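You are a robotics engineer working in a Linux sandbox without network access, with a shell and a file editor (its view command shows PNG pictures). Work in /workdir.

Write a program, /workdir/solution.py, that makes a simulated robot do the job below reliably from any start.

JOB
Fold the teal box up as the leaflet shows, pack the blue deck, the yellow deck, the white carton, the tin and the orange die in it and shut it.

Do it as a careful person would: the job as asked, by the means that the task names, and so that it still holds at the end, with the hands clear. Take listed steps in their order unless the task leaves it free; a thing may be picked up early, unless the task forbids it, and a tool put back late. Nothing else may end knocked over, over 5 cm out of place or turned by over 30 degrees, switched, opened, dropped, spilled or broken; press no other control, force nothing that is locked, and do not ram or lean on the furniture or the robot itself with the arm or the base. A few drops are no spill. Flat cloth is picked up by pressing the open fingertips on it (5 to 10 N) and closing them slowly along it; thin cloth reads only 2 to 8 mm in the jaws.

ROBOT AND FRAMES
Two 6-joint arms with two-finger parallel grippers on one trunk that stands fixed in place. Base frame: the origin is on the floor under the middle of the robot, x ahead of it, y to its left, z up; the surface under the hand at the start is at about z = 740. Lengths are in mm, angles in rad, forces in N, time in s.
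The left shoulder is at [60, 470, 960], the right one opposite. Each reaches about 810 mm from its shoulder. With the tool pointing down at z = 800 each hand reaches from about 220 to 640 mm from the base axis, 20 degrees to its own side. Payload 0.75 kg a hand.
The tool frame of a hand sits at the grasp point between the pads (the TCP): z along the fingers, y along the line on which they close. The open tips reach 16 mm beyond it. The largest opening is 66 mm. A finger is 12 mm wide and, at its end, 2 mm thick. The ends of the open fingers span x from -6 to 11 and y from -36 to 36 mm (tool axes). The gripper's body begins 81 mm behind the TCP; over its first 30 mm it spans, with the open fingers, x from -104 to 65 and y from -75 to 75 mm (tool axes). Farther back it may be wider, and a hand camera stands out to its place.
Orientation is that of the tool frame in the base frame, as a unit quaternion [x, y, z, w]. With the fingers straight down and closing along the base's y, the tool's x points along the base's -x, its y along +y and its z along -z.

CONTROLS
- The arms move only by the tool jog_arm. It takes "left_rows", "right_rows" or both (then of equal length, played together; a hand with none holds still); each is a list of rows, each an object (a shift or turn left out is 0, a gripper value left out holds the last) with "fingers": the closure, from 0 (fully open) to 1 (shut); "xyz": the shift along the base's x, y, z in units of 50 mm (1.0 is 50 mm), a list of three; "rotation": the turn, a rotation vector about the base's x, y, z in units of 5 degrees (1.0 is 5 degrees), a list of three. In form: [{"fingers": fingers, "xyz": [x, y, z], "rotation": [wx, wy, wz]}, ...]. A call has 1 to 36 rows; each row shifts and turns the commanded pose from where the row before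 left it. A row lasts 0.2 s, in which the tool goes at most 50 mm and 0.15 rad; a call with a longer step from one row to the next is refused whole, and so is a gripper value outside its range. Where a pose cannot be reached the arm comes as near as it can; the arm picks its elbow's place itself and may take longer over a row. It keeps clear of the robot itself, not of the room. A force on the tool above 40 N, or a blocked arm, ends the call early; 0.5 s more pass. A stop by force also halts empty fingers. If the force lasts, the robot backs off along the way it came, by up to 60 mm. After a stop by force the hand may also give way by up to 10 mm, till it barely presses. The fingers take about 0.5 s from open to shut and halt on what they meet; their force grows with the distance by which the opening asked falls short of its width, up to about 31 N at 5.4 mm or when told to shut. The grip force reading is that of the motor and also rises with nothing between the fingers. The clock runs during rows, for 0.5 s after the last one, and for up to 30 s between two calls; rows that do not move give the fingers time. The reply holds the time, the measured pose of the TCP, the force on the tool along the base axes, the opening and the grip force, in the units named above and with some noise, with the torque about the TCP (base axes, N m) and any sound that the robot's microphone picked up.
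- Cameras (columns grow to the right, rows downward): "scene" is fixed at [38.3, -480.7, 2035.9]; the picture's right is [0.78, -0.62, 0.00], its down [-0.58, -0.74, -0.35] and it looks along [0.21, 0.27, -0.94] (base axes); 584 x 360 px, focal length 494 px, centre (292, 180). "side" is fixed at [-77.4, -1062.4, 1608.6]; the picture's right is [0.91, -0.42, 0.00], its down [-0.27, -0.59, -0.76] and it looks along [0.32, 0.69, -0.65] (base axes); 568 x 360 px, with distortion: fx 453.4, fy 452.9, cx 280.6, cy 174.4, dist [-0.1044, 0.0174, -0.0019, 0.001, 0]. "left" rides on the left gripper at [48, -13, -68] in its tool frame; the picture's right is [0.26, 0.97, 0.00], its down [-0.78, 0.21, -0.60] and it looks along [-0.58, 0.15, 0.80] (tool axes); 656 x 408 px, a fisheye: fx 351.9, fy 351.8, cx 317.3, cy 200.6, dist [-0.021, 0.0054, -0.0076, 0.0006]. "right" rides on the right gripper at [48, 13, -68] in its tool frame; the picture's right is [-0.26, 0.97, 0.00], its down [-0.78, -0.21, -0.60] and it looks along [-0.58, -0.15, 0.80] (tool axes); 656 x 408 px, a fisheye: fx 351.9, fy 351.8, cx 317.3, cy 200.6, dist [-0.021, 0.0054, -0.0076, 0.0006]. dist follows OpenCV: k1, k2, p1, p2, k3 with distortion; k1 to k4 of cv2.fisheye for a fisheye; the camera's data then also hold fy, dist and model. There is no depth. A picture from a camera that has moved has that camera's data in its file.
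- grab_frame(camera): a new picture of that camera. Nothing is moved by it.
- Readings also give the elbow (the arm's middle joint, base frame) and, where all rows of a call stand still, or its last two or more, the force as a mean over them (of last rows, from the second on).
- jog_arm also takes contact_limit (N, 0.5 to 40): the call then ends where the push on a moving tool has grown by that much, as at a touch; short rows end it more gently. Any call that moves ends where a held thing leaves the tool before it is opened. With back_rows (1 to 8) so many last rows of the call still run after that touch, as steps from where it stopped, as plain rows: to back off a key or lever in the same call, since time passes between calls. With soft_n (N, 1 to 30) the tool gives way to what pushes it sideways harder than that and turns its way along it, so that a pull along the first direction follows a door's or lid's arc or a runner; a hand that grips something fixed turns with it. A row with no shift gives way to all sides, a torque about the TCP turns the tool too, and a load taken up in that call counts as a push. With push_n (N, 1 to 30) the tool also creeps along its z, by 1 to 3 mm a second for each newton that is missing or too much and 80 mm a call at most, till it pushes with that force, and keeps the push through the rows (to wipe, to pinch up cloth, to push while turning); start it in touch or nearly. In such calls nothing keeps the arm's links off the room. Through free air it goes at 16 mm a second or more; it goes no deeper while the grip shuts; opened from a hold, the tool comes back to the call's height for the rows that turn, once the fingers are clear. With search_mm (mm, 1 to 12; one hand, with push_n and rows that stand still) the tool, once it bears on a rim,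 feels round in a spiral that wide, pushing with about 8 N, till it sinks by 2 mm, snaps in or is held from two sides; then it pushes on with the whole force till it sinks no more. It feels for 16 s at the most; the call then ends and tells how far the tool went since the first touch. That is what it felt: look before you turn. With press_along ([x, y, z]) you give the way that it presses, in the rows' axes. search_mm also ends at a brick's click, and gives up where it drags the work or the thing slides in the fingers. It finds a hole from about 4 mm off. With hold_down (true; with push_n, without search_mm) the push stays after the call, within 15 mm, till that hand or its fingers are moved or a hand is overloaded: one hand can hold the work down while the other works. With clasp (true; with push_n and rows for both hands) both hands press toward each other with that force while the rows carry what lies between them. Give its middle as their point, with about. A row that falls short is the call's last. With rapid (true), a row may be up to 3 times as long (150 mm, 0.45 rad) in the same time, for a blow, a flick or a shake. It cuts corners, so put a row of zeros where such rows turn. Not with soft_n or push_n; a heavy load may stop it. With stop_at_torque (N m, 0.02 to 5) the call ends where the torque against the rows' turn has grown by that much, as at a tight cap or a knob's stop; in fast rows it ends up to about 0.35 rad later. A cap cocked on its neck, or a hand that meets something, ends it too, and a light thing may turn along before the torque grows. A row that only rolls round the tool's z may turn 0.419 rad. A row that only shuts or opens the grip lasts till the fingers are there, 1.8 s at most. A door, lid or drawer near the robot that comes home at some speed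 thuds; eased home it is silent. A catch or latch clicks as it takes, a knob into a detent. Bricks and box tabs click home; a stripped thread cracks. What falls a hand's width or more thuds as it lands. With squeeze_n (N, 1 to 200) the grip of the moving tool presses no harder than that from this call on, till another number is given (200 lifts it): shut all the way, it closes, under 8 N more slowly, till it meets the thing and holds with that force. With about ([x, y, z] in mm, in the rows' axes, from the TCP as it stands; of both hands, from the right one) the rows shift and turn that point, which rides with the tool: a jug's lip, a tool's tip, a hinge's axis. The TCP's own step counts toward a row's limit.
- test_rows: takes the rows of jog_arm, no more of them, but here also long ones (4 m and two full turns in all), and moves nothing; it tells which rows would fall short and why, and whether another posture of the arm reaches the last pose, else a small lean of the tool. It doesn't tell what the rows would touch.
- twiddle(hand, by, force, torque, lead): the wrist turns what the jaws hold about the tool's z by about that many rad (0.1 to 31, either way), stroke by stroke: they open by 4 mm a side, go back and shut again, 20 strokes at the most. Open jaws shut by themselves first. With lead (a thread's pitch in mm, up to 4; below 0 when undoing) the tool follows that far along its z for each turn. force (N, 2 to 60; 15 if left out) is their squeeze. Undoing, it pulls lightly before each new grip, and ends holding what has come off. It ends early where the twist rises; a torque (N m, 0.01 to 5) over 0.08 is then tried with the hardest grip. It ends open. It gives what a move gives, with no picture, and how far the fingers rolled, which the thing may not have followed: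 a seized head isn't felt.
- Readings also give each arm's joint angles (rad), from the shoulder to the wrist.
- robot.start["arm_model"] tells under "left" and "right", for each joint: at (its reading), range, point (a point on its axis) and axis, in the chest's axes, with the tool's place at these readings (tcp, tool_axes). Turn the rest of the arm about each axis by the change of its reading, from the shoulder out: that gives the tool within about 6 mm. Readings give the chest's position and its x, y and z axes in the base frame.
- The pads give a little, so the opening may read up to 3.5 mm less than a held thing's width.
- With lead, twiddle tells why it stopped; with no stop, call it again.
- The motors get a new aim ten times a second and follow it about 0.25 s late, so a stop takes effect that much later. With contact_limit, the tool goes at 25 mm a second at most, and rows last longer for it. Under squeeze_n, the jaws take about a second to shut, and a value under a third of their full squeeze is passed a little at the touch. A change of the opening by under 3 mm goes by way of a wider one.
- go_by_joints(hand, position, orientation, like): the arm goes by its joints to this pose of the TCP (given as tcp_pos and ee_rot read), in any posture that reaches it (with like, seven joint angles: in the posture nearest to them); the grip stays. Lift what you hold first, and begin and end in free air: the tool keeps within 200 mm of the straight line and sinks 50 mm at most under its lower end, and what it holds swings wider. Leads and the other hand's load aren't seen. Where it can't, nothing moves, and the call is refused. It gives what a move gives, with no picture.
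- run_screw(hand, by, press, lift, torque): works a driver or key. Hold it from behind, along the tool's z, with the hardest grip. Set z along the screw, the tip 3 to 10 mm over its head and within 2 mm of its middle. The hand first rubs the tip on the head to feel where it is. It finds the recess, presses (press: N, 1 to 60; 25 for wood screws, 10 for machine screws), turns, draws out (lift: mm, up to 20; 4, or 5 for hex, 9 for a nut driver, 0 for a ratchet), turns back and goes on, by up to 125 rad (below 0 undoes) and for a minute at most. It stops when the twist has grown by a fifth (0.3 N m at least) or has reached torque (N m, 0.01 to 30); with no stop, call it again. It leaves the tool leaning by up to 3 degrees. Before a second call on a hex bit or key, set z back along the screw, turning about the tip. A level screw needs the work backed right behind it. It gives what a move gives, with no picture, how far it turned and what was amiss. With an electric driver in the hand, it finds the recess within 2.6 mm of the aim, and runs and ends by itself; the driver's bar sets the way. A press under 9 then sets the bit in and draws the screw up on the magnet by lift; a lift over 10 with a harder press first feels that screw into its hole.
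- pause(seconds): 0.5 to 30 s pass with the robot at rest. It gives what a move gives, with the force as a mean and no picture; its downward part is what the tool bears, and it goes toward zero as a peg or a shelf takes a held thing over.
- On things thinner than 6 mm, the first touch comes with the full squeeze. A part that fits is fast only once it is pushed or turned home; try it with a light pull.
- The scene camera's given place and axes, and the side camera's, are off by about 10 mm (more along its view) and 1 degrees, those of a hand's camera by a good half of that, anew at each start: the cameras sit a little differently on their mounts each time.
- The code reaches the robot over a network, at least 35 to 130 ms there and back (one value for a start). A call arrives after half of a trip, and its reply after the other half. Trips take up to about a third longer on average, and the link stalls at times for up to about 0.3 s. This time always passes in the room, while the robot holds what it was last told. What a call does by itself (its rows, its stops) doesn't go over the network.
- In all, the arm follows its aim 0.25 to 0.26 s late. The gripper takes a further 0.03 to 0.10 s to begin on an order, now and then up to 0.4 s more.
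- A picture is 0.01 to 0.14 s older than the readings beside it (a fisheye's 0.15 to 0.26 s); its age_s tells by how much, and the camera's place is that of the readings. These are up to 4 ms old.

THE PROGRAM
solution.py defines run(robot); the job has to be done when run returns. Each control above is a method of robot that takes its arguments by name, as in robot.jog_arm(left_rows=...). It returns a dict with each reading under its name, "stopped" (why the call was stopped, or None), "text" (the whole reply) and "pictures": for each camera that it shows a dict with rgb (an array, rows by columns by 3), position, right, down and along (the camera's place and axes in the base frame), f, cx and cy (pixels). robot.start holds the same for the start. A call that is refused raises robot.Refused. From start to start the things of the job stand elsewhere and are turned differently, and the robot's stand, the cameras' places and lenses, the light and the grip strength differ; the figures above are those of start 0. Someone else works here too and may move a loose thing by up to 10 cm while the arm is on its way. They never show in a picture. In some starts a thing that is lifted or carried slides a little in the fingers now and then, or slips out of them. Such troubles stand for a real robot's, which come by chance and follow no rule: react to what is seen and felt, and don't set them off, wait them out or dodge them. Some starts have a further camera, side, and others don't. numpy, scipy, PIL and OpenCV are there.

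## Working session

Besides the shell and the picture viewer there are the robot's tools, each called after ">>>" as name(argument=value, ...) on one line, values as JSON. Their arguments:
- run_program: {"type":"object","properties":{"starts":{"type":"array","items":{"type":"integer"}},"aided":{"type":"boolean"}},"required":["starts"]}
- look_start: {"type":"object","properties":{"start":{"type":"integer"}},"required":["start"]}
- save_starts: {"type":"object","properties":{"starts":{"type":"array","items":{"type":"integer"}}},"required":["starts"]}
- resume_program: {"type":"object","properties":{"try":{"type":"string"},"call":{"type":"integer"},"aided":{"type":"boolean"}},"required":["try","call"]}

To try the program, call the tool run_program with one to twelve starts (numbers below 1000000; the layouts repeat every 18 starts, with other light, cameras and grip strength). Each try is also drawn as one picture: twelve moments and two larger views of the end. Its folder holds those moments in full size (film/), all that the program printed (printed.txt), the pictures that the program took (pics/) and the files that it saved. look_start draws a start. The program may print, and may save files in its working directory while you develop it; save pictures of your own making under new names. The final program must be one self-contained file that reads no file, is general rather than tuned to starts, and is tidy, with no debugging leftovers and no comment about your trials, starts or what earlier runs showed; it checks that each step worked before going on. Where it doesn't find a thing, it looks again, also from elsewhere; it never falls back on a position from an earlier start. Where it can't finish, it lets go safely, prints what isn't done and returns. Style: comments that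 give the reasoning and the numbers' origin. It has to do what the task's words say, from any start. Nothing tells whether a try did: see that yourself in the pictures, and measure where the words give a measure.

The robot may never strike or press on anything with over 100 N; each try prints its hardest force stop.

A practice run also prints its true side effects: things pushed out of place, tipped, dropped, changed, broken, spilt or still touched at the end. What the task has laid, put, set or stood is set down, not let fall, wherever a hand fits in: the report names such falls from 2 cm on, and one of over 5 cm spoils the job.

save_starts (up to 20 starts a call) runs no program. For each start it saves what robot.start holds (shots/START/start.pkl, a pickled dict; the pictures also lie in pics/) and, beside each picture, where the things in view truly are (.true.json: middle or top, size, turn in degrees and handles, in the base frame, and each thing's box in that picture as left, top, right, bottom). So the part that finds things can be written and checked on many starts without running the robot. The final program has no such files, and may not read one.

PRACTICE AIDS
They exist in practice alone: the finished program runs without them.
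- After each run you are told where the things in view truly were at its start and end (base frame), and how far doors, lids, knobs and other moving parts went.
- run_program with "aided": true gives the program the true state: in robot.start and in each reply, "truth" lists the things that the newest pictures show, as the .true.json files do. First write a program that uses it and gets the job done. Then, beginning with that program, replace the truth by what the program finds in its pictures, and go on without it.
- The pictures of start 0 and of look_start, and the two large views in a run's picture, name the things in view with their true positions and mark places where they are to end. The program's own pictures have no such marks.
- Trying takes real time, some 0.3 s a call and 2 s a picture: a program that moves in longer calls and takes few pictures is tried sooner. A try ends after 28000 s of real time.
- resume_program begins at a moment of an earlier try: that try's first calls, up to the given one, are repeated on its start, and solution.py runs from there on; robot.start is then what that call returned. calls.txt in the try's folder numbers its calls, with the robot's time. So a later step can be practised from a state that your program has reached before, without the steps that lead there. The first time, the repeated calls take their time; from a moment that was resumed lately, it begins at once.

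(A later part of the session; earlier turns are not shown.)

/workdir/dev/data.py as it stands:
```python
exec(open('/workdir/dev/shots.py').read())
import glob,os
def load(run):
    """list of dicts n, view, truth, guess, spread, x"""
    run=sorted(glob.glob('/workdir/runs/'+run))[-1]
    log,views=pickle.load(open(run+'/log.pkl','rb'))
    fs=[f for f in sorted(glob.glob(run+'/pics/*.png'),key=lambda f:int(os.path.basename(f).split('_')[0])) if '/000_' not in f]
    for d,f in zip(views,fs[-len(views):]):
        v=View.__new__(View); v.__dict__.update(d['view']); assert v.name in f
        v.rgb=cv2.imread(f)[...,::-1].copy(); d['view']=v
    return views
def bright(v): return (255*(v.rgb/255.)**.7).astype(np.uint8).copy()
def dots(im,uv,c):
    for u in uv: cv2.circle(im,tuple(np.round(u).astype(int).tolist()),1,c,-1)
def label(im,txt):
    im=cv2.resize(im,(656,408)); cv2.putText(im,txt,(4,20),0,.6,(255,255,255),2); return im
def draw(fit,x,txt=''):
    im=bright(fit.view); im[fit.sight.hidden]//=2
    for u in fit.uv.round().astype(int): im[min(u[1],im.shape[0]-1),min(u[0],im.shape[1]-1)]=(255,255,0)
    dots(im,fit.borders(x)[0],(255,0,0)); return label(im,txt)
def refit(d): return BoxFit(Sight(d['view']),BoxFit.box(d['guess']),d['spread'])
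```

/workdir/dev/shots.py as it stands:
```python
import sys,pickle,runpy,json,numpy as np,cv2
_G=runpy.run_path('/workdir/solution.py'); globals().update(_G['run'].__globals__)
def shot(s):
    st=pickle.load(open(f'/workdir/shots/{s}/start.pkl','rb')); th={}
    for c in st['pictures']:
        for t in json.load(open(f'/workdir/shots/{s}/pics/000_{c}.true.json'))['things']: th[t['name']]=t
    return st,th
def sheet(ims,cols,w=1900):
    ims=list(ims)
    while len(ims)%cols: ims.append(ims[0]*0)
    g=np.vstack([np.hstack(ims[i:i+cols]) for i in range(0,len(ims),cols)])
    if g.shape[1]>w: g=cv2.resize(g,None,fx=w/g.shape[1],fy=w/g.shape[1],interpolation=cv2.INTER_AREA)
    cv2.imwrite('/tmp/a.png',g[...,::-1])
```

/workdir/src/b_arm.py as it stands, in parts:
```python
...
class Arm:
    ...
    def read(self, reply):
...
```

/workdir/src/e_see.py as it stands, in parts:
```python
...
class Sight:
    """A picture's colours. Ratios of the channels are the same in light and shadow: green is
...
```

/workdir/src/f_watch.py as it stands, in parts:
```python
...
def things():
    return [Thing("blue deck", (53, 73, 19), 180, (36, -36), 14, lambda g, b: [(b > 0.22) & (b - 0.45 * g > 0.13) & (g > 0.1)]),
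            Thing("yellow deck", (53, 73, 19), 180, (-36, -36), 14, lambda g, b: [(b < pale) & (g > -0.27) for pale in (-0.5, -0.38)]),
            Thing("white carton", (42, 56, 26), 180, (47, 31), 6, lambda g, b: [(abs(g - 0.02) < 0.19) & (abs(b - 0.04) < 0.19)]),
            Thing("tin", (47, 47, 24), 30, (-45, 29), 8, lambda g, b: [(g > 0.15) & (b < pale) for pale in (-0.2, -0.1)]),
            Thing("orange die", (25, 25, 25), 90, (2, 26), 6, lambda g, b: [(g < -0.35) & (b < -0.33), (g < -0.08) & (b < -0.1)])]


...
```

>>> run_program(starts=[1,6,15,10], aided=true)

```text
start 1: the program ran to its end; ended at 132 s after 55 calls; force stops 0; side effects: none; picture: runs/071_start1/film.png
truly, at the start (base frame, mm): teal box middle [392.0, -216.0, 741.0], turned 156.0 degrees; blue deck middle [422.0, 70.0, 758.0], turned -176.0 degrees; teal box inside top [391.0, -218.0, 743.0], turned 156.0 degrees; yellow deck middle [326.0, 68.0, 758.0], turned 177.0 degrees; white carton middle [324.0, 168.0, 762.0], turned -174.0 degrees; tin middle [420.0, 170.0, 761.0], turned -179.0 degrees; orange die middle [370.0, 259.0, 761.0], turned -165.0 degrees; red parts board middle [372.0, 164.0, 744.0], turned -179.0 degrees; teal box right side middle [284.0, -168.0, 741.0], turned to 0.0 degrees (shut 90.0, open 0.0); teal box right front ear middle [327.0, -72.0, 741.0], turned to -0.0 degrees (shut 90.0, open 0.0); teal box right back ear middle [242.0, -262.0, 741.0], turned to 0.0 degrees (shut 90.0, open 0.0); teal box front wall middle [434.0, -122.0, 741.0], turned to -0.0 degrees (shut 90.0, open 0.0); teal box wall top middle [444.0, -100.0, 741.0], turned to -0.0 degrees (shut 90.0, open 0.0); teal box inner wall middle [454.0, -77.0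, 741.0], turned to 0.0 degrees (shut 90.0, open 0.0); teal box back wall middle [349.0, -311.0, 741.0], turned to -0.0 degrees (shut 90.0, open 0.0); teal box right lid wing middle [209.0, -358.0, 741.0], turned to 0.0 degrees (shut 90.0, open 0.0)
truly, at the end (base frame, mm): teal box middle [371.0, -206.0, 741.0], turned 152.0 degrees; blue deck middle [422.0, 70.0, 758.0], turned -176.0 degrees; teal box inside top [370.0, -207.0, 743.0], turned 152.0 degrees; yellow deck middle [326.0, 68.0, 758.0], turned 177.0 degrees; white carton middle [324.0, 168.0, 762.0], turned -174.0 degrees; tin middle [420.0, 170.0, 761.0], turned -179.0 degrees; orange die middle [370.0, 259.0, 761.0], turned -165.0 degrees; teal box left side middle [476.0, -260.0, 744.0], turned to 6.9 degrees (shut 90.0, open 0.0); teal box left back ear middle [428.0, -351.0, 745.0], turned to 1.2 degrees (shut 90.0, open 0.0); teal box left front ear middle [524.0, -167.0, 744.0], turned to 0.4 degrees (shut 90.0, open 0.0); teal box back wall middle [323.0, -297.0, 742.0], turned to 0.1 degrees (shut 90.0, open 0.0); teal box front wall middle [419.0, -114.0, 742.0], turned to 0.3 degrees (shut 90.0, open 0.0); teal box wall top middle [431.0, -92.0, 742.0], turned to -0.0 degrees (shut 90.0, open 0.0); teal box left lid wing middle [373.0, -437.0, 742.0], turned to 0.0 degrees (shut 90.0, open 0.0); teal box inner wall middle [442.0, -71.0, 742.0], turned to -0.0 degrees (shut 90.0, open 0.0); teal box lid middle [278.0, -384.0, 742.0], turned to -0.1 degrees (shut 90.0, open 0.0)
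truly, parts that move: teal box right side turns from 90 (shut) to 0 (open) degrees: 0 at the start, 0 to 0 on the way, 0 at the end; teal box right front ear turns from 90 (shut) to 0 (open) degrees: -0 at the start, -0 to -0 on the way, -0 at the end; teal box right back ear turns from 90 (shut) to 0 (open) degrees: 0 at the start, 0 to 0 on the way, 0 at the end; teal box front wall turns from 90 (shut) to 0 (open) degrees: -0 at the start, -0 to 0.4 on the way, 0.3 at the end; teal box wall top turns from 90 (shut) to 0 (open) degrees: -0 at the start, -0 to -0 on the way, -0 at the end; teal box inner wall turns from 90 (shut) to 0 (open) degrees: 0 at the start, 0 to 0 on the way, -0 at the end; teal box back wall turns from 90 (shut) to 0 (open) degrees: -0 at the start, -0 to 0.2 on the way, 0.1 at the end; teal box right lid wing turns from 90 (shut) to 0 (open) degrees: 0 at the start, 0 to 0 on the way, 0 at the end

start 6: the program ran to its end; ended at 124 s after 52 calls; force stops 0; side effects: none; picture: runs/071_start6/film.png
truly, at the start (base frame, mm): teal box middle [324.0, -101.0, 741.0], turned -179.0 degrees; blue deck middle [464.0, 252.0, 758.0], turned -83.0 degrees; teal box inside top [324.0, -103.0, 743.0], turned -179.0 degrees; yellow deck middle [470.0, 157.0, 758.0], turned -90.0 degrees; white carton middle [370.0, 150.0, 762.0], turned -81.0 degrees; tin middle [364.0, 246.0, 761.0], turned -86.0 degrees; orange die middle [277.0, 192.0, 761.0], turned -72.0 degrees; teal box front wall middle [322.0, 2.0, 741.0], turned to -0.0 degrees (shut 90.0, open 0.0); teal box wall top middle [322.0, 27.0, 741.0], turned to -0.0 degrees (shut 90.0, open 0.0); teal box inner wall middle [322.0, 51.0, 741.0], turned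 to 0.0 degrees (shut 90.0, open 0.0); teal box left side middle [442.0, -99.0, 741.0], turned to 0.0 degrees (shut 90.0, open 0.0); teal box left front ear middle [440.0, 6.0, 741.0], turned to -0.0 degrees (shut 90.0, open 0.0); teal box right side middle [206.0, -103.0, 741.0], turned to 0.0 degrees (shut 90.0, open 0.0); teal box right front ear middle [204.0, 2.0, 741.0], turned to -0.0 degrees (shut 90.0, open 0.0); teal box back wall middle [325.0, -204.0, 741.0], turned to -0.0 degrees (shut 90.0, open 0.0); teal box left back ear middle [443.0, -202.0, 741.0], turned to 0.0 degrees (shut 90.0, open 0.0)
truly, at the end (base frame, mm): teal box middle [362.0, -94.0, 741.0], turned 179.0 degrees; blue deck middle [464.0, 252.0, 758.0], turned -83.0 degrees; teal box inside top [362.0, -95.0, 743.0], turned 179.0 degrees; yellow deck middle [470.0, 157.0, 758.0], turned -90.0 degrees; white carton middle [370.0, 150.0, 762.0], turned -81.0 degrees; tin middle [364.0, 246.0, 761.0], turned -86.0 degrees; orange die middle [277.0, 192.0, 761.0], turned -72.0 degrees; teal box left side middle [480.0, -96.0, 744.0], turned to 6.9 degrees (shut 90.0, open 0.0); teal box left back ear middle [478.0, -198.0, 744.0], turned to 0.2 degrees (shut 90.0, open 0.0); box leaflet middle [631.0, -144.0, 873.0], turned -95.0 degrees; teal box left front ear middle [482.0, 10.0, 744.0], turned to -0.0 degrees (shut 90.0, open 0.0); teal box back wall middle [361.0, -197.0, 742.0], turned to 0.1 degrees (shut 90.0, open 0.0); teal box front wall middle [364.0, 10.0, 742.0], turned to 0.6 degrees (shut 90.0, open 0.0); teal box wall top middle [365.0, 35.0, 742.0], turned to -0.0 degrees (shut 90.0, open 0.0); teal box left lid wing middle [467.0, -300.0, 742.0], turned to 0.1 degrees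 (shut 90.0, open 0.0); teal box inner wall middle [365.0, 59.0, 742.0], turned to -0.0 degrees (shut 90.0, open 0.0)
truly, parts that move: teal box front wall turns from 90 (shut) to 0 (open) degrees: -0 at the start, -0 to 0.6 on the way, 0.6 at the end; teal box wall top turns from 90 (shut) to 0 (open) degrees: -0 at the start, -0 to -0 on the way, -0 at the end; teal box inner wall turns from 90 (shut) to 0 (open) degrees: 0 at the start, 0 to 0 on the way, -0 at the end; teal box left side turns from 90 (shut) to 0 (open) degrees: 0 at the start, 0 to 27 on the way, 6.9 at the end; teal box left front ear turns from 90 (shut) to 0 (open) degrees: -0 at the start, -0 to -0 on the way, -0 at the end; teal box right side turns from 90 (shut) to 0 (open) degrees: 0 at the start, 0 to 0.4 on the way, 0.4 at the end; teal box right front ear turns from 90 (shut) to 0 (open) degrees: -0 at the start, -0 to -0 on the way, -0 at the end; teal box back wall turns from 90 (shut) to 0 (open) degrees: -0 at the start, -0 to 0.2 on the way, 0.1 at the end

start 15: the program ran to its end; ended at 144 s after 61 calls; force stops 0; side effects: none; picture: runs/071_start15/film.png
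truly, at the start (base frame, mm): teal box middle [357.0, -189.0, 741.0], turned 145.0 degrees; blue deck middle [301.0, 286.0, 758.0], turned 4.0 degrees; teal box inside top [356.0, -190.0, 743.0], turned 145.0 degrees; yellow deck middle [397.0, 288.0, 758.0], turned -3.0 degrees; white carton middle [399.0, 188.0, 762.0], turned 6.0 degrees; tin middle [303.0, 186.0, 761.0], turned 1.0 degrees; orange die middle [353.0, 97.0, 761.0], turned 15.0 degrees; teal box right front ear middle [319.0, -35.0, 741.0], turned to 0.0 degrees (shut 90.0, open 0.0); teal box right side middle [259.0, -122.0, 741.0], turned to 0.0 degrees (shut 90.0, open 0.0); teal box front wall middle [415.0, -103.0, 741.0], turned to -0.0 degrees (shut 90.0, open 0.0); teal box wall top middle [429.0, -83.0, 741.0], turned to -0.0 degrees (shut 90.0, open 0.0); teal box inner wall middle [443.0, -63.0, 741.0], turned to 0.0 degrees (shut 90.0, open 0.0); teal box right back ear middle [201.0, -206.0, 741.0], turned to 0.0 degrees (shut 90.0, open 0.0); teal box back wall middle [298.0, -274.0, 741.0], turned to -0.0 degrees (shut 90.0, open 0.0); red parts board middle [351.0, 192.0, 744.0], turned 1.0 degrees; teal box left front ear middle [513.0, -169.0, 741.0], turned to -0.0 degrees (shut 90.0, open 0.0)
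truly, at the end (base frame, mm): teal box middle [387.0, -167.0, 741.0], turned 143.0 degrees; blue deck middle [301.0, 286.0, 758.0], turned 4.0 degrees; teal box inside top [386.0, -169.0, 743.0], turned 143.0 degrees; yellow deck middle [397.0, 288.0, 758.0], turned -3.0 degrees; white carton middle [399.0, 188.0, 762.0], turned 6.0 degrees; tin middle [303.0, 186.0, 761.0], turned 1.0 degrees; orange die middle [353.0, 97.0, 761.0], turned 15.0 degrees; teal box back wall middle [325.0, -249.0, 742.0], turned to 0.1 degrees (shut 90.0, open 0.0); teal box left back ear middle [419.0, -320.0, 743.0], turned to 0.3 degrees (shut 90.0, open 0.0); teal box right back ear middle [231.0, -177.0, 742.0], turned to 0.2 degrees (shut 90.0, open 0.0); teal box lid middle [265.0, -327.0, 742.0], turned to -0.1 degrees (shut 90.0, open 0.0); teal box left side middle [481.0, -239.0, 743.0], turned to 4.7 degrees (shut 90.0, open 0.0); teal box right side middle [293.0, -96.0, 742.0], turned to 0.4 degrees (shut 90.0, open 0.0); teal box right lid wing middle [177.0, -264.0, 742.0], turned to -0.0 degrees (shut 90.0, open 0.0); teal box left lid wing middle [350.0, -395.0, 742.0], turned to 0.1 degrees (shut 90.0, open 0.0); teal box front wall middle [450.0, -85.0, 742.0], turned to 0.3 degrees (shut 90.0, open 0.0)
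truly, parts that move: teal box right front ear turns from 90 (shut) to 0 (open) degrees: 0 at the start, 0 to 0.4 on the way, 0.4 at the end; teal box right side turns from 90 (shut) to 0 (open) degrees: 0 at the start, 0 to 0.4 on the way, 0.4 at the end; teal box front wall turns from 90 (shut) to 0 (open) degrees: -0 at the start, -0 to 0.4 on the way, 0.3 at the end; teal box wall top turns from 90 (shut) to 0 (open) degrees: -0 at the start, -0 to -0 on the way, -0 at the end; teal box inner wall turns from 90 (shut) to 0 (open) degrees: 0 at the start, 0 to 0 on the way, -0 at the end; teal box right back ear turns from 90 (shut) to 0 (open) degrees: 0 at the start, 0 to 0.2 on the way, 0.2 at the end; teal box back wall turns from 90 (shut) to 0 (open) degrees: -0 at the start, -0 to 0.2 on the way, 0.1 at the end; teal box left front ear turns from 90 (shut) to 0 (open) degrees: -0 at the start, -0 to -0 on the way, 0 at the end

start 10: the program ran to its end; ended at 180 s after 69 calls; force stops 0; side effects: none; picture: runs/071_start10/film.png
truly, at the start (base frame, mm): teal box middle [450.0, -134.0, 741.0], turned -172.0 degrees; blue deck middle [593.0, 206.0, 758.0], turned -87.0 degrees; teal box inside top [451.0, -136.0, 743.0], turned -172.0 degrees; yellow deck middle [593.0, 110.0, 758.0], turned -94.0 degrees; white carton middle [493.0, 110.0, 762.0], turned -85.0 degrees; tin middle [493.0, 206.0, 761.0], turned -90.0 degrees; orange die middle [403.0, 158.0, 761.0], turned -76.0 degrees; teal box right front ear middle [318.0, -47.0, 741.0], turned to -0.0 degrees (shut 90.0, open 0.0); teal box right side middle [333.0, -151.0, 741.0], turned to 0.0 degrees (shut 90.0, open 0.0); teal box front wall middle [435.0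, -32.0, 741.0], turned to -0.0 degrees (shut 90.0, open 0.0); teal box wall top middle [432.0, -7.0, 741.0], turned to -0.0 degrees (shut 90.0, open 0.0); teal box inner wall middle [428.0, 17.0, 741.0], turned to 0.0 degrees (shut 90.0, open 0.0); teal box right back ear middle [349.0, -253.0, 741.0], turned to 0.0 degrees (shut 90.0, open 0.0); teal box back wall middle [465.0, -236.0, 741.0], turned to -0.0 degrees (shut 90.0, open 0.0); red parts board middle [498.0, 158.0, 744.0], turned -90.0 degrees; teal box left front ear middle [552.0, -13.0, 741.0], turned to -0.0 degrees (shut 90.0, open 0.0)
truly, at the end (base frame, mm): teal box middle [388.0, -170.0, 741.0], turned -175.0 degrees; blue deck middle [593.0, 206.0, 758.0], turned -87.0 degrees; teal box inside top [388.0, -172.0, 743.0], turned -175.0 degrees; yellow deck middle [593.0, 110.0, 758.0], turned -94.0 degrees; white carton middle [493.0, 110.0, 762.0], turned -85.0 degrees; tin middle [493.0, 206.0, 761.0], turned -90.0 degrees; orange die middle [403.0, 158.0, 761.0], turned -76.0 degrees; teal box back wall middle [397.0, -273.0, 742.0], turned to 0.0 degrees (shut 90.0, open 0.0); teal box right back ear middle [280.0, -283.0, 742.0], turned to 0.3 degrees (shut 90.0, open 0.0); teal box right side middle [270.0, -181.0, 742.0], turned to 0.1 degrees (shut 90.0, open 0.0); teal box lid middle [407.0, -370.0, 742.0], turned to -0.0 degrees (shut 90.0, open 0.0); teal box right lid wing middle [299.0, -383.0, 742.0], turned to 0.0 degrees (shut 90.0, open 0.0); teal box front wall middle [378.0, -67.0, 742.0], turned to 0.2 degrees (shut 90.0, open 0.0); teal box left back ear middle [514.0, -261.0, 745.0], turned to 0.1 degrees (shut 90.0, open 0.0); teal box left side middle [505.0, -159.0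, 745.0], turned to 8.7 degrees (shut 90.0, open 0.0); teal box right front ear middle [260.0, -76.0, 742.0], turned to 0.2 degrees (shut 90.0, open 0.0)
truly, parts that move: teal box right front ear turns from 90 (shut) to 0 (open) degrees: -0 at the start, -0.1 to 0.2 on the way, 0.2 at the end; teal box right side turns from 90 (shut) to 0 (open) degrees: 0 at the start, 0 to 0.1 on the way, 0.1 at the end; teal box front wall turns from 90 (shut) to 0 (open) degrees: -0 at the start, -0 to 0.4 on the way, 0.2 at the end; teal box wall top turns from 90 (shut) to 0 (open) degrees: -0 at the start, -0 to -0 on the way, 0 at the end; teal box inner wall turns from 90 (shut) to 0 (open) degrees: 0 at the start, 0 to 0 on the way, -0 at the end; teal box right back ear turns from 90 (shut) to 0 (open) degrees: 0 at the start, 0 to 0.3 on the way, 0.3 at the end; teal box back wall turns from 90 (shut) to 0 (open) degrees: -0 at the start, -0 to 0.2 on the way, 0 at the end; teal box left front ear turns from 90 (shut) to 0 (open) degrees: -0 at the start, -0 to 0.3 on the way, 0.2 at the end
```

```bash
cd /workdir; for s in 1 6 15 10; do echo S$s; grep -A1 "=>" runs/071_start$s/trace.txt | cut -c1-200; done
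```

```text
S1
.16/0 .14/6 .10/3 => X s+=1 do-8.1 g0 F9,19 [39r 122,-15,74 o66 SEE 1.00/488 dz-1 e-1,-3,0 | 380,-211,-26 ]
[41r 112,-7,72 o66 SEE 1.00/610 dz-1 e-3,-6,0 | 380,-211,-26 ]
.16/0 .13/3 => Z s+=7 do-17.8 g0 F7,19 [55r 121,-14,75 o64 SEE 1.00/483 dz-1 e0,-3,0 | 371,-206,-28 s+=7 ]
S6
.16/0 .16/1 .12/3 => X s+=27 do-6.5 g14 F13,25 [52r 124,-16,70 o66 SEE 1.00/532 dz-0 e6,-5,0 | 362,-94,-1 s+=7 ]
S15
.14/4 .11/3 => X s+=0 do-12.6 g0 F8,18 [38r 123,-12,75 o66 SEE 1.00/484 dz-1 e5,1,0 | 345,-182,-35 ]
[40r 110,-8,71 o66 SEE 1.00/599 dz-1 e3,-1,0 | 345,-182,-35 ]
.16/1 .11/3 => Z s+=5 do-14.9 g0 F8,18 [50r 120,-13,77 o66 SEE 1.00/523 dz-1 e4,2,1 | 340,-176,-37 s+=5 ]
[52r -1,-39,70 o66 SEE 0.93/1047 dz-0 e2,2,1 | 340,-176,-37 ]
S10
.14/3 .14/2 .10/3 => X s+=0 do-9.3 g0 F13,23 [47r 121,-14,75 o64 SEE 0.97/496 dz-1 e5,5,0 | 350,-181,9 ]
[49r 110,-8,71 o64 SEE 0.94/632 dz-0 e4,1,0 | 350,-181,9 ]
.16/4 .11/3 => Z s+=29 do-2.3 g14 F13,26 [60r 118,-10,74 o66 SEE 1.00/540 dz-1 e4,2,1 | 340,-183,6 s+=9 ]
[62r 0,-38,67 o66 SEE 0.92/1122 dz-1 e3,-2,1 | 340,-183,6 ]
```

```bash
cd /workdir; cat dev/things_test.py; tail -3 runs/069_start10/trace.txt | cut -c1-250; cat > /tmp/z.py <<'E'
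exec(open('/workdir/dev/data.py').read())
A=load('069_start10'); ims=[]
V=[d for d in A if d['n']>395][:60]
print([(d['n'],d['view'].name) for d in V])
for d in [d for d in V if 'x' in d][-1:]+V[-4:-3]:
    v=d['view']; s=Sight(v); t=things()[3]
    m=t.colour(s.green,s.blue); im=bright(v); im2=np.zeros_like(im); im2[...,0]=255*m[0]; im2[...,1]=255*m[1]; im2[...,2]=255*s.teal
    ims.append(np.hstack([label(im,str(d['n'])),label(im2,'')]))
cv2.imwrite('/tmp/a.png',cv2.resize(np.vstack(ims),None,fx=.8,fy=.8)[...,::-1])
E
python3 /tmp/z.py
```

```text
exec(open('/workdir/dev/data.py').read())
import sys
bad=0; out={}
for pat in sys.argv[1:]:
  for run in sorted(glob.glob('/workdir/runs/'+pat)):
    vs=load(os.path.basename(run)); sc=[v for v in vs if v['view'].name=='scene'][2:3]
    near=[v for v in vs if v['view'].name!='scene' and 'guess' not in v and v['n']>280]
    for v in sc+near:
        view=v['view']; s=Sight(view)
        for t in things():
            tr=v['truth'].get(t.name)
            if not tr: continue
            c=np.array(tr['centre']); foot=c-[0,0,t.size[2]/2]
            if view.name!='scene' and (np.linalg.norm((c-view.tips)[:2])>30 or view.opening<60): continue
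            p,sh=search_thing(s,t,foot+[8,-6,0],170 if view.name=='scene' else 130,190)
            out.setdefault((t.name,view.name=='scene'),[]).append(sh)
            e=np.linalg.norm(p[:2]-c[:2])
            if sh<0.6 or e>20: print(run[-8:],v['n'],view.name,t.name,'%.2f e%.0f'%(sh,e))
        if view.name=='scene' and 'red parts board' in v['truth']:
            b=find_board(s); print(run[-7:],'board',(b.mean(0)-v['truth']['red parts board']['centre'][:2]).round(),table_edge(s),end='; ')
print()
for k,x in out.items(): print(k,len(x),np.percentile(x,[0,10,50]).round(2)*100)
<whit 0.75 52,34,0 e3,3,1 > <tin 0.88 153,269,0 e3,4,0 > left 0 w45 [399l -48,38,68 o45 SEE 0.99/951 dz-2 e3,1,0 B-5 P-7 | 339,-63,0 ]
[402l -44,29,86 o66 SEE 0.92/1063 dz-3 e3,2,0 B-6 P-7 | 339,-63,0 ]
<tin 0.34 -45,29,0 e1,2,0 > <tin 0.40 -45,29,0 e1,2,0 > <tin 0.40 -45,29,0 e1,2,0 > <tin 0.46 -45,29,0 e1,2,0 > <tin 0.19 -45,29,0 e1,2,0 > <tin 0.03 -45,29,0 e1,2,0 > <tin 0.07 -45,29,0 e1,2,0 > <tin 0.39 -45,29,0 e1,2,0 > <tin 0.04 -45,29,0 e1,2,0 
[(399, 'left'), (402, 'left'), (404, 'left'), (406, 'left'), (408, 'left'), (410, 'left'), (412, 'left'), (414, 'left'), (416, 'left'), (418, 'left'), (420, 'left'), (422, 'left'), (424, 'scene')]
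```

View /tmp/a.png

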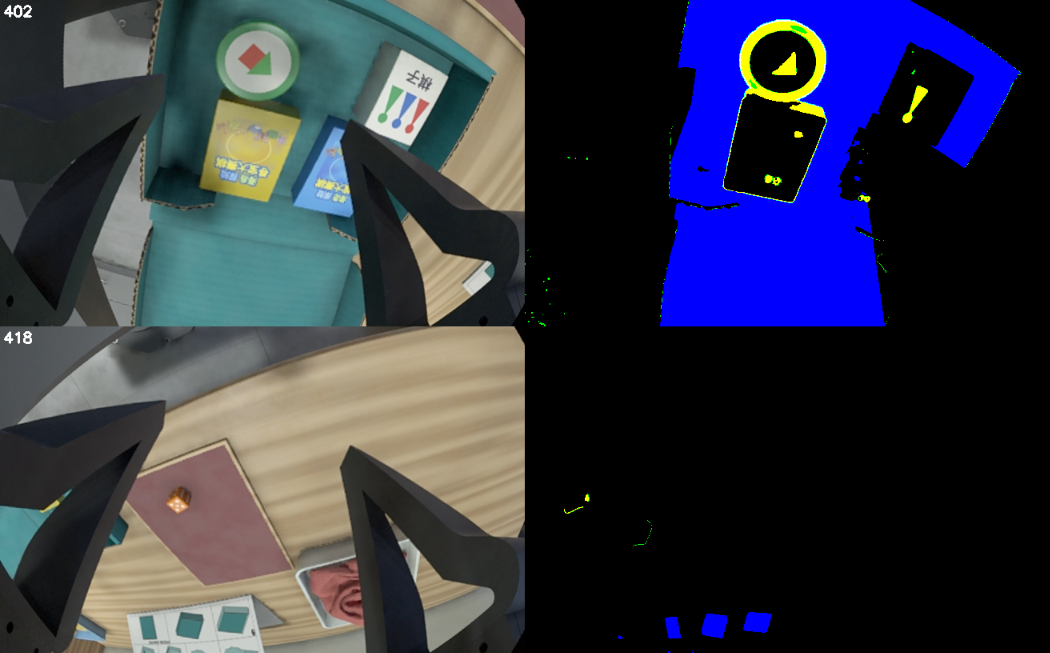

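```bash
cd /workdir; for s in 10 5 13 7; do echo S$s; sed -n '/== raise_lid/,/== wings/p' runs/069_start$s/trace.txt | cut -c1-130 | tail -n +2 | sed 's/SEE [0-9./]* dz[-0-9]*//; s/^\[[0-9]*r [-0-9,]* o66//' ; done
```

```text
S10
[277r 77,-114,154 o2 F3,3,0 | 397,-102,1 P=-6 L=10 w+=127 ]
  e8,3,0 | 396,-101,0 P=-1 ]
  !! 285 row 5 (right): held thing left tool
[287r 67,-192,104 o14 F4,-1,2 | 385,-105,-5 L=6 w+=75 ]
  e8,3,0 | 392,-100,0 ]
  !! 294 row 6 (right): held thing left tool
[297r 69,-191,106 o14 F2,-1,3 | 382,-105,-6 ]
  e8,4,0 | 390,-102,0 ]
[306r 69,-190,108 o14 F2,-1,2 | 380,-106,-5 ]
  e8,2,0 | 387,-98,0 ]
[317r -82,-116,155 o2 F1,-1,0 | 388,-97,0 w-=128 P=-13 L=-1 ]
  e9,3,0 | 388,-100,0 ]
  !! 325 row 8 (right): held thing left tool
  !! 326 row 3 (right): held thing left tool
  !! 327 row 2 (right): held thing left tool
  !! 328 row 2 (right): held thing left tool
[330r -69,-189,100 o16 F-3,0,4 | 394,-98,2 w-=145 P=1 L=4 ]
  e9,2,0 | 390,-99,0 ]
== wings 334 t=1069
S5
[256r 78,-113,155 o2 F3,3,0 | 403,-104,1 L=9 w+=128 ]
  e3,2,0 | 402,-109,1 ]
  !! 264 row 9 (right): held thing left tool
[266r 68,-193,102 o15 F3,-1,2 | 398,-111,-2 L=2 w+=141 ]
  e5,0,-1 | 400,-106,0 ]
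  !! 274 row 6 (right): held thing left tool
  !! 275 row 2 (right): held thing left tool
  !! 276 row 8 (right): held thing left tool
[278r 70,-197,100 o14 F5,-2,3 | 395,-109,-3 w+=132 ]
[282r -9,-191,295 o64  e5,1,0 | 400,-105,0 ]
  !! 286 row 8 (right): held thing left tool
  !! 287 row 2 (right): held thing left tool
  !! 288 row 2 (right): held thing left tool
  !! 289 row 2 (right): held thing left tool
[291r 66,-193,102 o12 F2,-1,3 | 396,-108,-2 T=83 w+=148 ]
  e5,1,-1 | 398,-105,0 I=98 ]
[302r -83,-118,153 o2 F-1,-2,-2 | 399,-103,0 w-=126 P=-13 L=-6 ]
  e5,0,0 B-6 | 398,-108,0 B=39 ]
  !! 313 row 8 (right): held thing left tool
  !! 314 row 4 (right): held thing left tool
[316r -68,-196,92 o14 F-3,-1,2 | 403,-105,3 w-=150 P=1 L=-1 ]
  e5,-2,-1 | 400,-103,1 ]
== wings 320 t=1000
S13
[275r 79,-116,154 o2 F4,2,-1 | 404,-97,0 P=-5 L=8 w+=127 ]
  e-2,2,1 | 403,-103,0 P=-1 ]
  !! 283 row 7 (right): held thing left tool
  !! 284 row 4 (right): held thing left tool
[286r 68,-195,102 o14 F1,-2,3 | 398,-105,-3 L=3 w+=138 ]
  e-2,0,1 | 403,-99,-1 ]
  !! 294 row 5 (right): held thing left tool
  !! 295 row 3 (right): held thing left tool
  !! 296 row 4 (right): held thing left tool
[298r 70,-194,103 o14 F3,-2,2 | 398,-102,-3 ]
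  e-2,1,1 | 402,-99,-1 ]
  !! 306 row 7 (right): held thing left tool
  !! 307 row 3 (right): held thing left tool
  !! 308 row 2 (right): held thing left tool
  !! 309 row 2 (right): held thing left tool
  !! 310 row 2 (right): held thing left tool
[312r 65,-195,100 o12 F1,-1,1 | 396,-100,-3 w+=153 ]
  e-1,1,0 | 401,-103,0 ]
[323r -82,-115,156 o2 F1,0,0 | 401,-102,0 T=83 I=98 w-=127 P=-12 L=0 ]
  e-2,-1,1 | 401,-97,-1 ]
  !! 331 row 7 (right): held thing left tool
[333r -67,-190,99 o14 F0,1,2 | 402,-96,1 w-=158 P=1 ]
  e-2,1,0 | 402,-97,1 ]
== wings 337 t=1032
S7
[281r 76,-112,158 o2 F1,2,1 | 401,-90,2 L=10 w+=127 ]
  e5,-7,-2 | 399,-88,1 ]
[290r 70,-193,105 o14 F3,-1,1 | 389,-91,-4 L=5 w+=72 ]
  e5,-5,-1 | 396,-93,0 ]
  !! 298 row 11 (right): held thing left tool
[300r 69,-194,102 o15 F2,-1,2 | 393,-94,-1 w+=140 ]
[304r -8,-196,306 o64  e6,-7,-1 | 392,-90,-1 ]
  !! 311 row 6 (right): held thing left tool
[313r 69,-194,102 o14 F3,-1,2 | 384,-93,-4 w+=102 ]
  e5,-7,-1 | 391,-91,0 ]
[324r -86,-120,151 o3 F-1,-3,0 | 395,-87,-2 w-=124 P=-10 L=-23 ]
  e4,-8,-1 | 396,-92,1 ]
  !! 332 row 9 (right): held thing left tool
[334r -67,-205,81 o14 F-3,-1,3 | 399,-91,2 w-=159 P=1 L=-7 ]
[338r -93,-199,307 o64  e5,-8,-1 | 398,-92,1 ]
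== wings 338 t=1046
```

```bash
cd /workdir; ls; wc -l src/*; cat build.sh; cat exp/all.py; cat src/g_fold.py
```

```text
__pycache__
build.sh
dev
exp
pics
runs
shots
solution.py
src
start0
  127 src/a_base.py
  220 src/b_arm.py
  136 src/c_rig.py
   96 src/d_box.py
  365 src/e_see.py
  203 src/f_watch.py
  214 src/g_fold.py
  588 src/h_job.py
 1949 total
#!/bin/bash
cd /workdir; cat src/[a-y]_*.py dev/devtools.py "$1" > solution.py; python3 -m py_compile solution.py

ALL=('calibrate','make_room','side_walls','ears','front_wall','back_ears','raise_lid','wings','flap','set_down','pack','shut','finish')
def run(robot):
    steps(begin(robot),*ALL)


# ---------------------------------------------------------------- folding

class Section:
    """An upright plane across a crease: u runs outward from it, z up from the table."""

    def __init__(self, box, x, y, outward, camera, lean=0.0):
        self.origin, self.out, self.lean = box.at(x, y), box.R @ unit([*outward, 0]), lean
        self.side = np.sign(np.cross(self.out, -EZ) @ box.R @ [*camera, 0])

    def at(self, u, z):
        return self.origin + u * self.out + z * EZ

    def local(self, p):
        return vec((p - self.origin) @ self.out, p[2] - TABLE)

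    def pose(self, u, z, tilt, opening, finger=0, ask=None, push=0, step=5.0, inward=0):
        """The outer fingertip (finger = 1), the inner one (-1) or their middle (0) at (u, z).
        A positive tilt leans the hand inward, which raises the outer finger."""
        across = cosd(tilt) * self.out + sind(tilt) * EZ
        R = tool(sind(tilt) * self.out - cosd(tilt) * EZ, self.side * across)
        p = self.at(u, z) - finger * across * opening / 2 - R[:, 2] * TIP_HALF * abs(sind(self.lean))
        return Pose(p, R @ turn(EY, -self.lean),
                    opening if ask is None else ask, -push * EZ - inward * self.out, step)

    def holding(self, angle, r, opening=0.0, lift=0.0, step=5.0):
        """The fingers along a panel that stands at this angle, their tips r from the crease."""
        return self.pose(r * cosd(angle), CARD / 2 + r * sind(angle) + lift, angle - 90, opening, step=step)

    def tip(self, arm, finger):
        return self.local(arm.p + finger * self.side * arm.R[:, 1] * arm.opening / 2)

    def tilt(self, arm):
        return np.degrees(np.arcsin(self.side * arm.R[2, 1]))


class Slipped(Exception):
    """A stroke was cut short."""


class Lever:
    """One hand folding a panel: the inner fingertip pins the blank a little inside the crease,
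    and the outer finger works on the panel. All forces stay between the two fingers."""

    def __init__(self, rig, hand, cut, width):
        self.rig, self.hand, self.arm, self.cut, self.width = rig, hand, rig.arms[hand], cut, width
        self.pin = self.behind = self.last = None
        self.level = -2.0

    def pose(self, tilt, span, squeeze=0.0, push=15, step=1.5):
        # Tilted, the finger stands on the far corner of its 2 mm end.
        return self.cut.pose(self.pin - 2 * (1 - cosd(tilt)), CARD + 2 * sind(max(tilt, 0)), tilt, span, -1,
                             ask=span - squeeze, push=push, step=step)

    def move(self, poses, rest=0, **options):
        if self.rig.move(self.hand, poses, begin=self.last, rest=rest, **options):
            raise Slipped
        self.last = poses[-1]

    def span(self, tilt, angle):
        return self.behind * cosd(tilt) + self.width * cosd(angle - tilt)

    def seat(self):
        """Sets the outer fingertip on the table beside a flat panel. Closing at a slight tilt
        brings the inner one down on the blank, which it draws up to the outer one."""
        cut, arm, edge = self.cut, self.arm, self.width + 8
        self.rig.travel(self.hand, [cut.pose(edge + 1, z, -4.5, OPEN, 1, step=s) for z, s in ((60, 30), (6, 12))], within=1.5)
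        self.move([cut.pose(edge + 1, 0, -4.5, OPEN, 1, push=18, step=2)], squeeze_n=4.5)
        for self.level in np.arange(-3, -0.5, 0.35):
            both = cut.pose(edge, 0, self.level, OPEN, 1, push=18, step=0.5)
            self.move([cut.pose(edge, 0, -4.5, arm.opening, 1, push=18), cut.pose(edge, 0, -4.5, OPEN, 1, push=18, step=2),
                       both, both, cut.pose(edge, 0, self.level, OPEN - 11, 1, ask=OPEN - 16, push=18, step=0.8)], rest=2)
            dbg('.%.0f/%.0f' % (OPEN - arm.opening, arm.grip))
            if arm.opening > OPEN - 13.3 or 'MOCK' in globals():
                self.pin = edge - arm.opening - 5
                return
        raise Slipped

    def lift(self):
        """The first stroke, in one gentle move, as the finger has only the card's thickness to hold on to."""
        wide, poses = self.arm.opening, []
        for tilt in (*np.arange(self.level, 5.5), 8, 12, 16):
            poses.append(self.pose(tilt, wide, 8, push=20, step=1))
            self.pin -= 0.5
        self.move(poses, squeeze_n=8)
        self.behind, self.level = self.arm.opening - self.width + 1, self.level + 0.3
        dbg('b%.0f/%.0f' % (self.behind, self.arm.grip))
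        return self.arm.grip > 1.5 and self.arm.opening > wide - 6

    def meet(self, rest):
        """Takes a raised edge: the outer finger shoves the blank along by a little, which
        makes the distance from the edge to the pin exact."""
        cut = self.cut
        reach = self.width * cosd(rest) + CARD / 2 * sind(rest)
        self.behind = min(25.0, OPEN - 2 - reach)
        wide, z = reach + self.behind, np.interp(rest, (6, 15), (1.5, 3))
        self.pin = -self.behind - 1
        self.rig.travel(self.hand, [cut.pose(reach + 7, h, -3, wide, 1, step=s) for h, s in ((75, 30), (z + 2, 12))], within=2)
        self.move([cut.pose(reach - 1, z, -3, wide, 1, step=2), self.pose(-1, wide),
                   self.pose(-1, wide, 7, push=21)], rest=2, squeeze_n=5)
        dbg('meet%.0f'%(self.arm.opening - wide))
        self.behind += self.arm.opening - wide

    def rock(self, rest, tilts, squeeze):
        """Rocks the hand over with the panel's edge squeezed: the edge sticks to the finger.
        Returns the panel's angle, or None where the edge got away."""
        depth = self.width * sind(rest - self.level) - self.behind * sind(self.level)
        poses = []
        for t in tilts:
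            angle = t + np.degrees(np.arcsin(min((self.behind * sind(t) + depth) / self.width, 0.85)))
            self.pin -= 1.5 if t == 2 else 0.3
            poses.append(self.pose(t, self.span(t, angle), 7, push=21 + t / 8, step=2))
        self.move(poses, squeeze_n=squeeze)
        dbg('r%.0f:%.0f/%.0f'%(angle,self.arm.opening - self.span(t, angle),self.arm.grip))
        return angle if self.arm.grip > 1.5 else None

    def bite(self, tilt, rest):
        """Lets the panel spring back, and takes its edge again, farther up the finger."""
        level = self.level + rest / 8
        self.move([self.pose(tilt, self.arm.opening, 3, push=9, step=3), self.pose(tilt, OPEN, push=9, step=2),
                   self.pose(level, OPEN, step=4), self.pose(level, OPEN),
                   self.pose(level, self.span(level, rest), 7, push=21)], rest=2, squeeze_n=5)
        self.behind += self.arm.opening - self.span(level, rest)

    def release(self, tilt):
        self.move([self.pose(tilt, s) for s in np.linspace(self.arm.opening, 60, 5)[1:]] + [self.pose(5, OPEN, step=5)])

    def prise(self, rest):
        """Gives a panel that lies (nearly) flat a lasting bend, in small strokes."""
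        tilt = None
        if rest < 10:
            self.seat()
            tilt, rest = 16, 7
            if not self.lift():
                return self.release(tilt)
        else:
            self.meet(rest)
        for _ in range(3):
            if tilt:
                self.bite(tilt, rest)
            tilt = 24
            angle = self.rock(rest, (2, *range(8, tilt + 1, 4)), 7)
            rest = max(rest, 0.56 * (angle - 12)) if angle else rest
            if rest > 24 or self.behind < 6:
                break
        self.release(tilt)

    def turn_over(self, rest):
        """Takes a panel that stands at 20 degrees or more past the upright."""
        self.meet(rest)
        self.rock(rest, (2, 8, 12, 16), 7)
        # Tilted, the push on the pin closes the fingers by itself, so the motor has to ease off.
        self.rock(rest, range(18, 39, 4), 3.5)
        spans = np.linspace(self.arm.opening, 0.75 * self.behind * cosd(38), 10)[1:]
        self.move([self.pose(38, s, 1, push=22) for s in spans], rest=2, squeeze_n=8)
        self.release(38)


def let_go(rig, hand, up=50.0, opening=OPEN):
    arm = rig.arms[hand]
    p, R = arm.p, arm.R
    rig.move(hand, [Pose(p + 2 * EZ, R, step=4), Pose(p + 4 * EZ, R, opening, step=0.7), Pose(p + up * EZ, R, step=15)])


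class OutOfReach(Failed):
    """Found in planning, before the hand has moved."""


def first(arm, ways):
    """The first of these (choice, poses) that the arm can follow."""
    ways = list(ways)
    for margin in (0.08, 0.02):
        for choice, poses in ways:
            if arm.reaches(poses, margin):
                return choice
    raise OutOfReach(f"the {arm.name} hand can't reach its work")


class Grip:
    """A hand's pinch on a standing wall, by which it carries the box or holds it down. It keeps
    to the box as its own hand has seen it."""

    def __init__(self, rig, hand, box, x, y, camera, lean):
        self.rig, self.hand, self.box = rig, hand, box
        self.x, self.y, self.camera, self.lean, self.wall = x, y, camera, lean, 89.0

    def cut(self, box=None):
        if abs(self.x) == SIDE_X:
            return Section(box or self.box, self.x, self.y, (self.x, 0), (0, self.camera), self.lean)
        return Section(box or self.box, self.x, self.y, (0, self.y), (self.camera, 0), self.lean)

    def pose(self, up=0.0, opening=0.0, push=0.0, step=8.0, box=None):
        return self.cut(box).pose(13 * cosd(self.wall), 14 + up, self.wall - 90, opening, push=push, step=step)

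    @property
    def holds(self):
        dbg('g%.1f' % self.rig.arms[self.hand].opening)
        return self.rig.arms[self.hand].opening > 0.7 or 'MOCK' in globals()

    def hold(self, up=0.0, push=0.0, step=8.0):
        self.rig.move(self.hand, [self.pose(up, push=push, step=step)])

    def renew(self):
        """Lets the box drop flat, should it have tilted in the fingers, and holds it down again."""
        self.rig.move(self.hand, [self.pose()] + [self.pose(0, 18)] * 3 + [self.pose()] * 4 + [self.pose(push=10), self.pose(push=20)])

    def take(self):
        self.rig.travel(self.hand, [self.pose(60, 46, step=30), self.pose(0, 46, step=12)], within=2.5)
        self.rig.move(self.hand, [self.pose()], rest=3, squeeze_n=200)

    def carry(self, *place):
        start, self.box = self.box, self.box.moved(*place)
        self.rig.move(self.hand, [self.pose(4, box=start.toward(self.box, s)) for s in (0, 0.33, 0.67, 1)] + [self.pose()])
```

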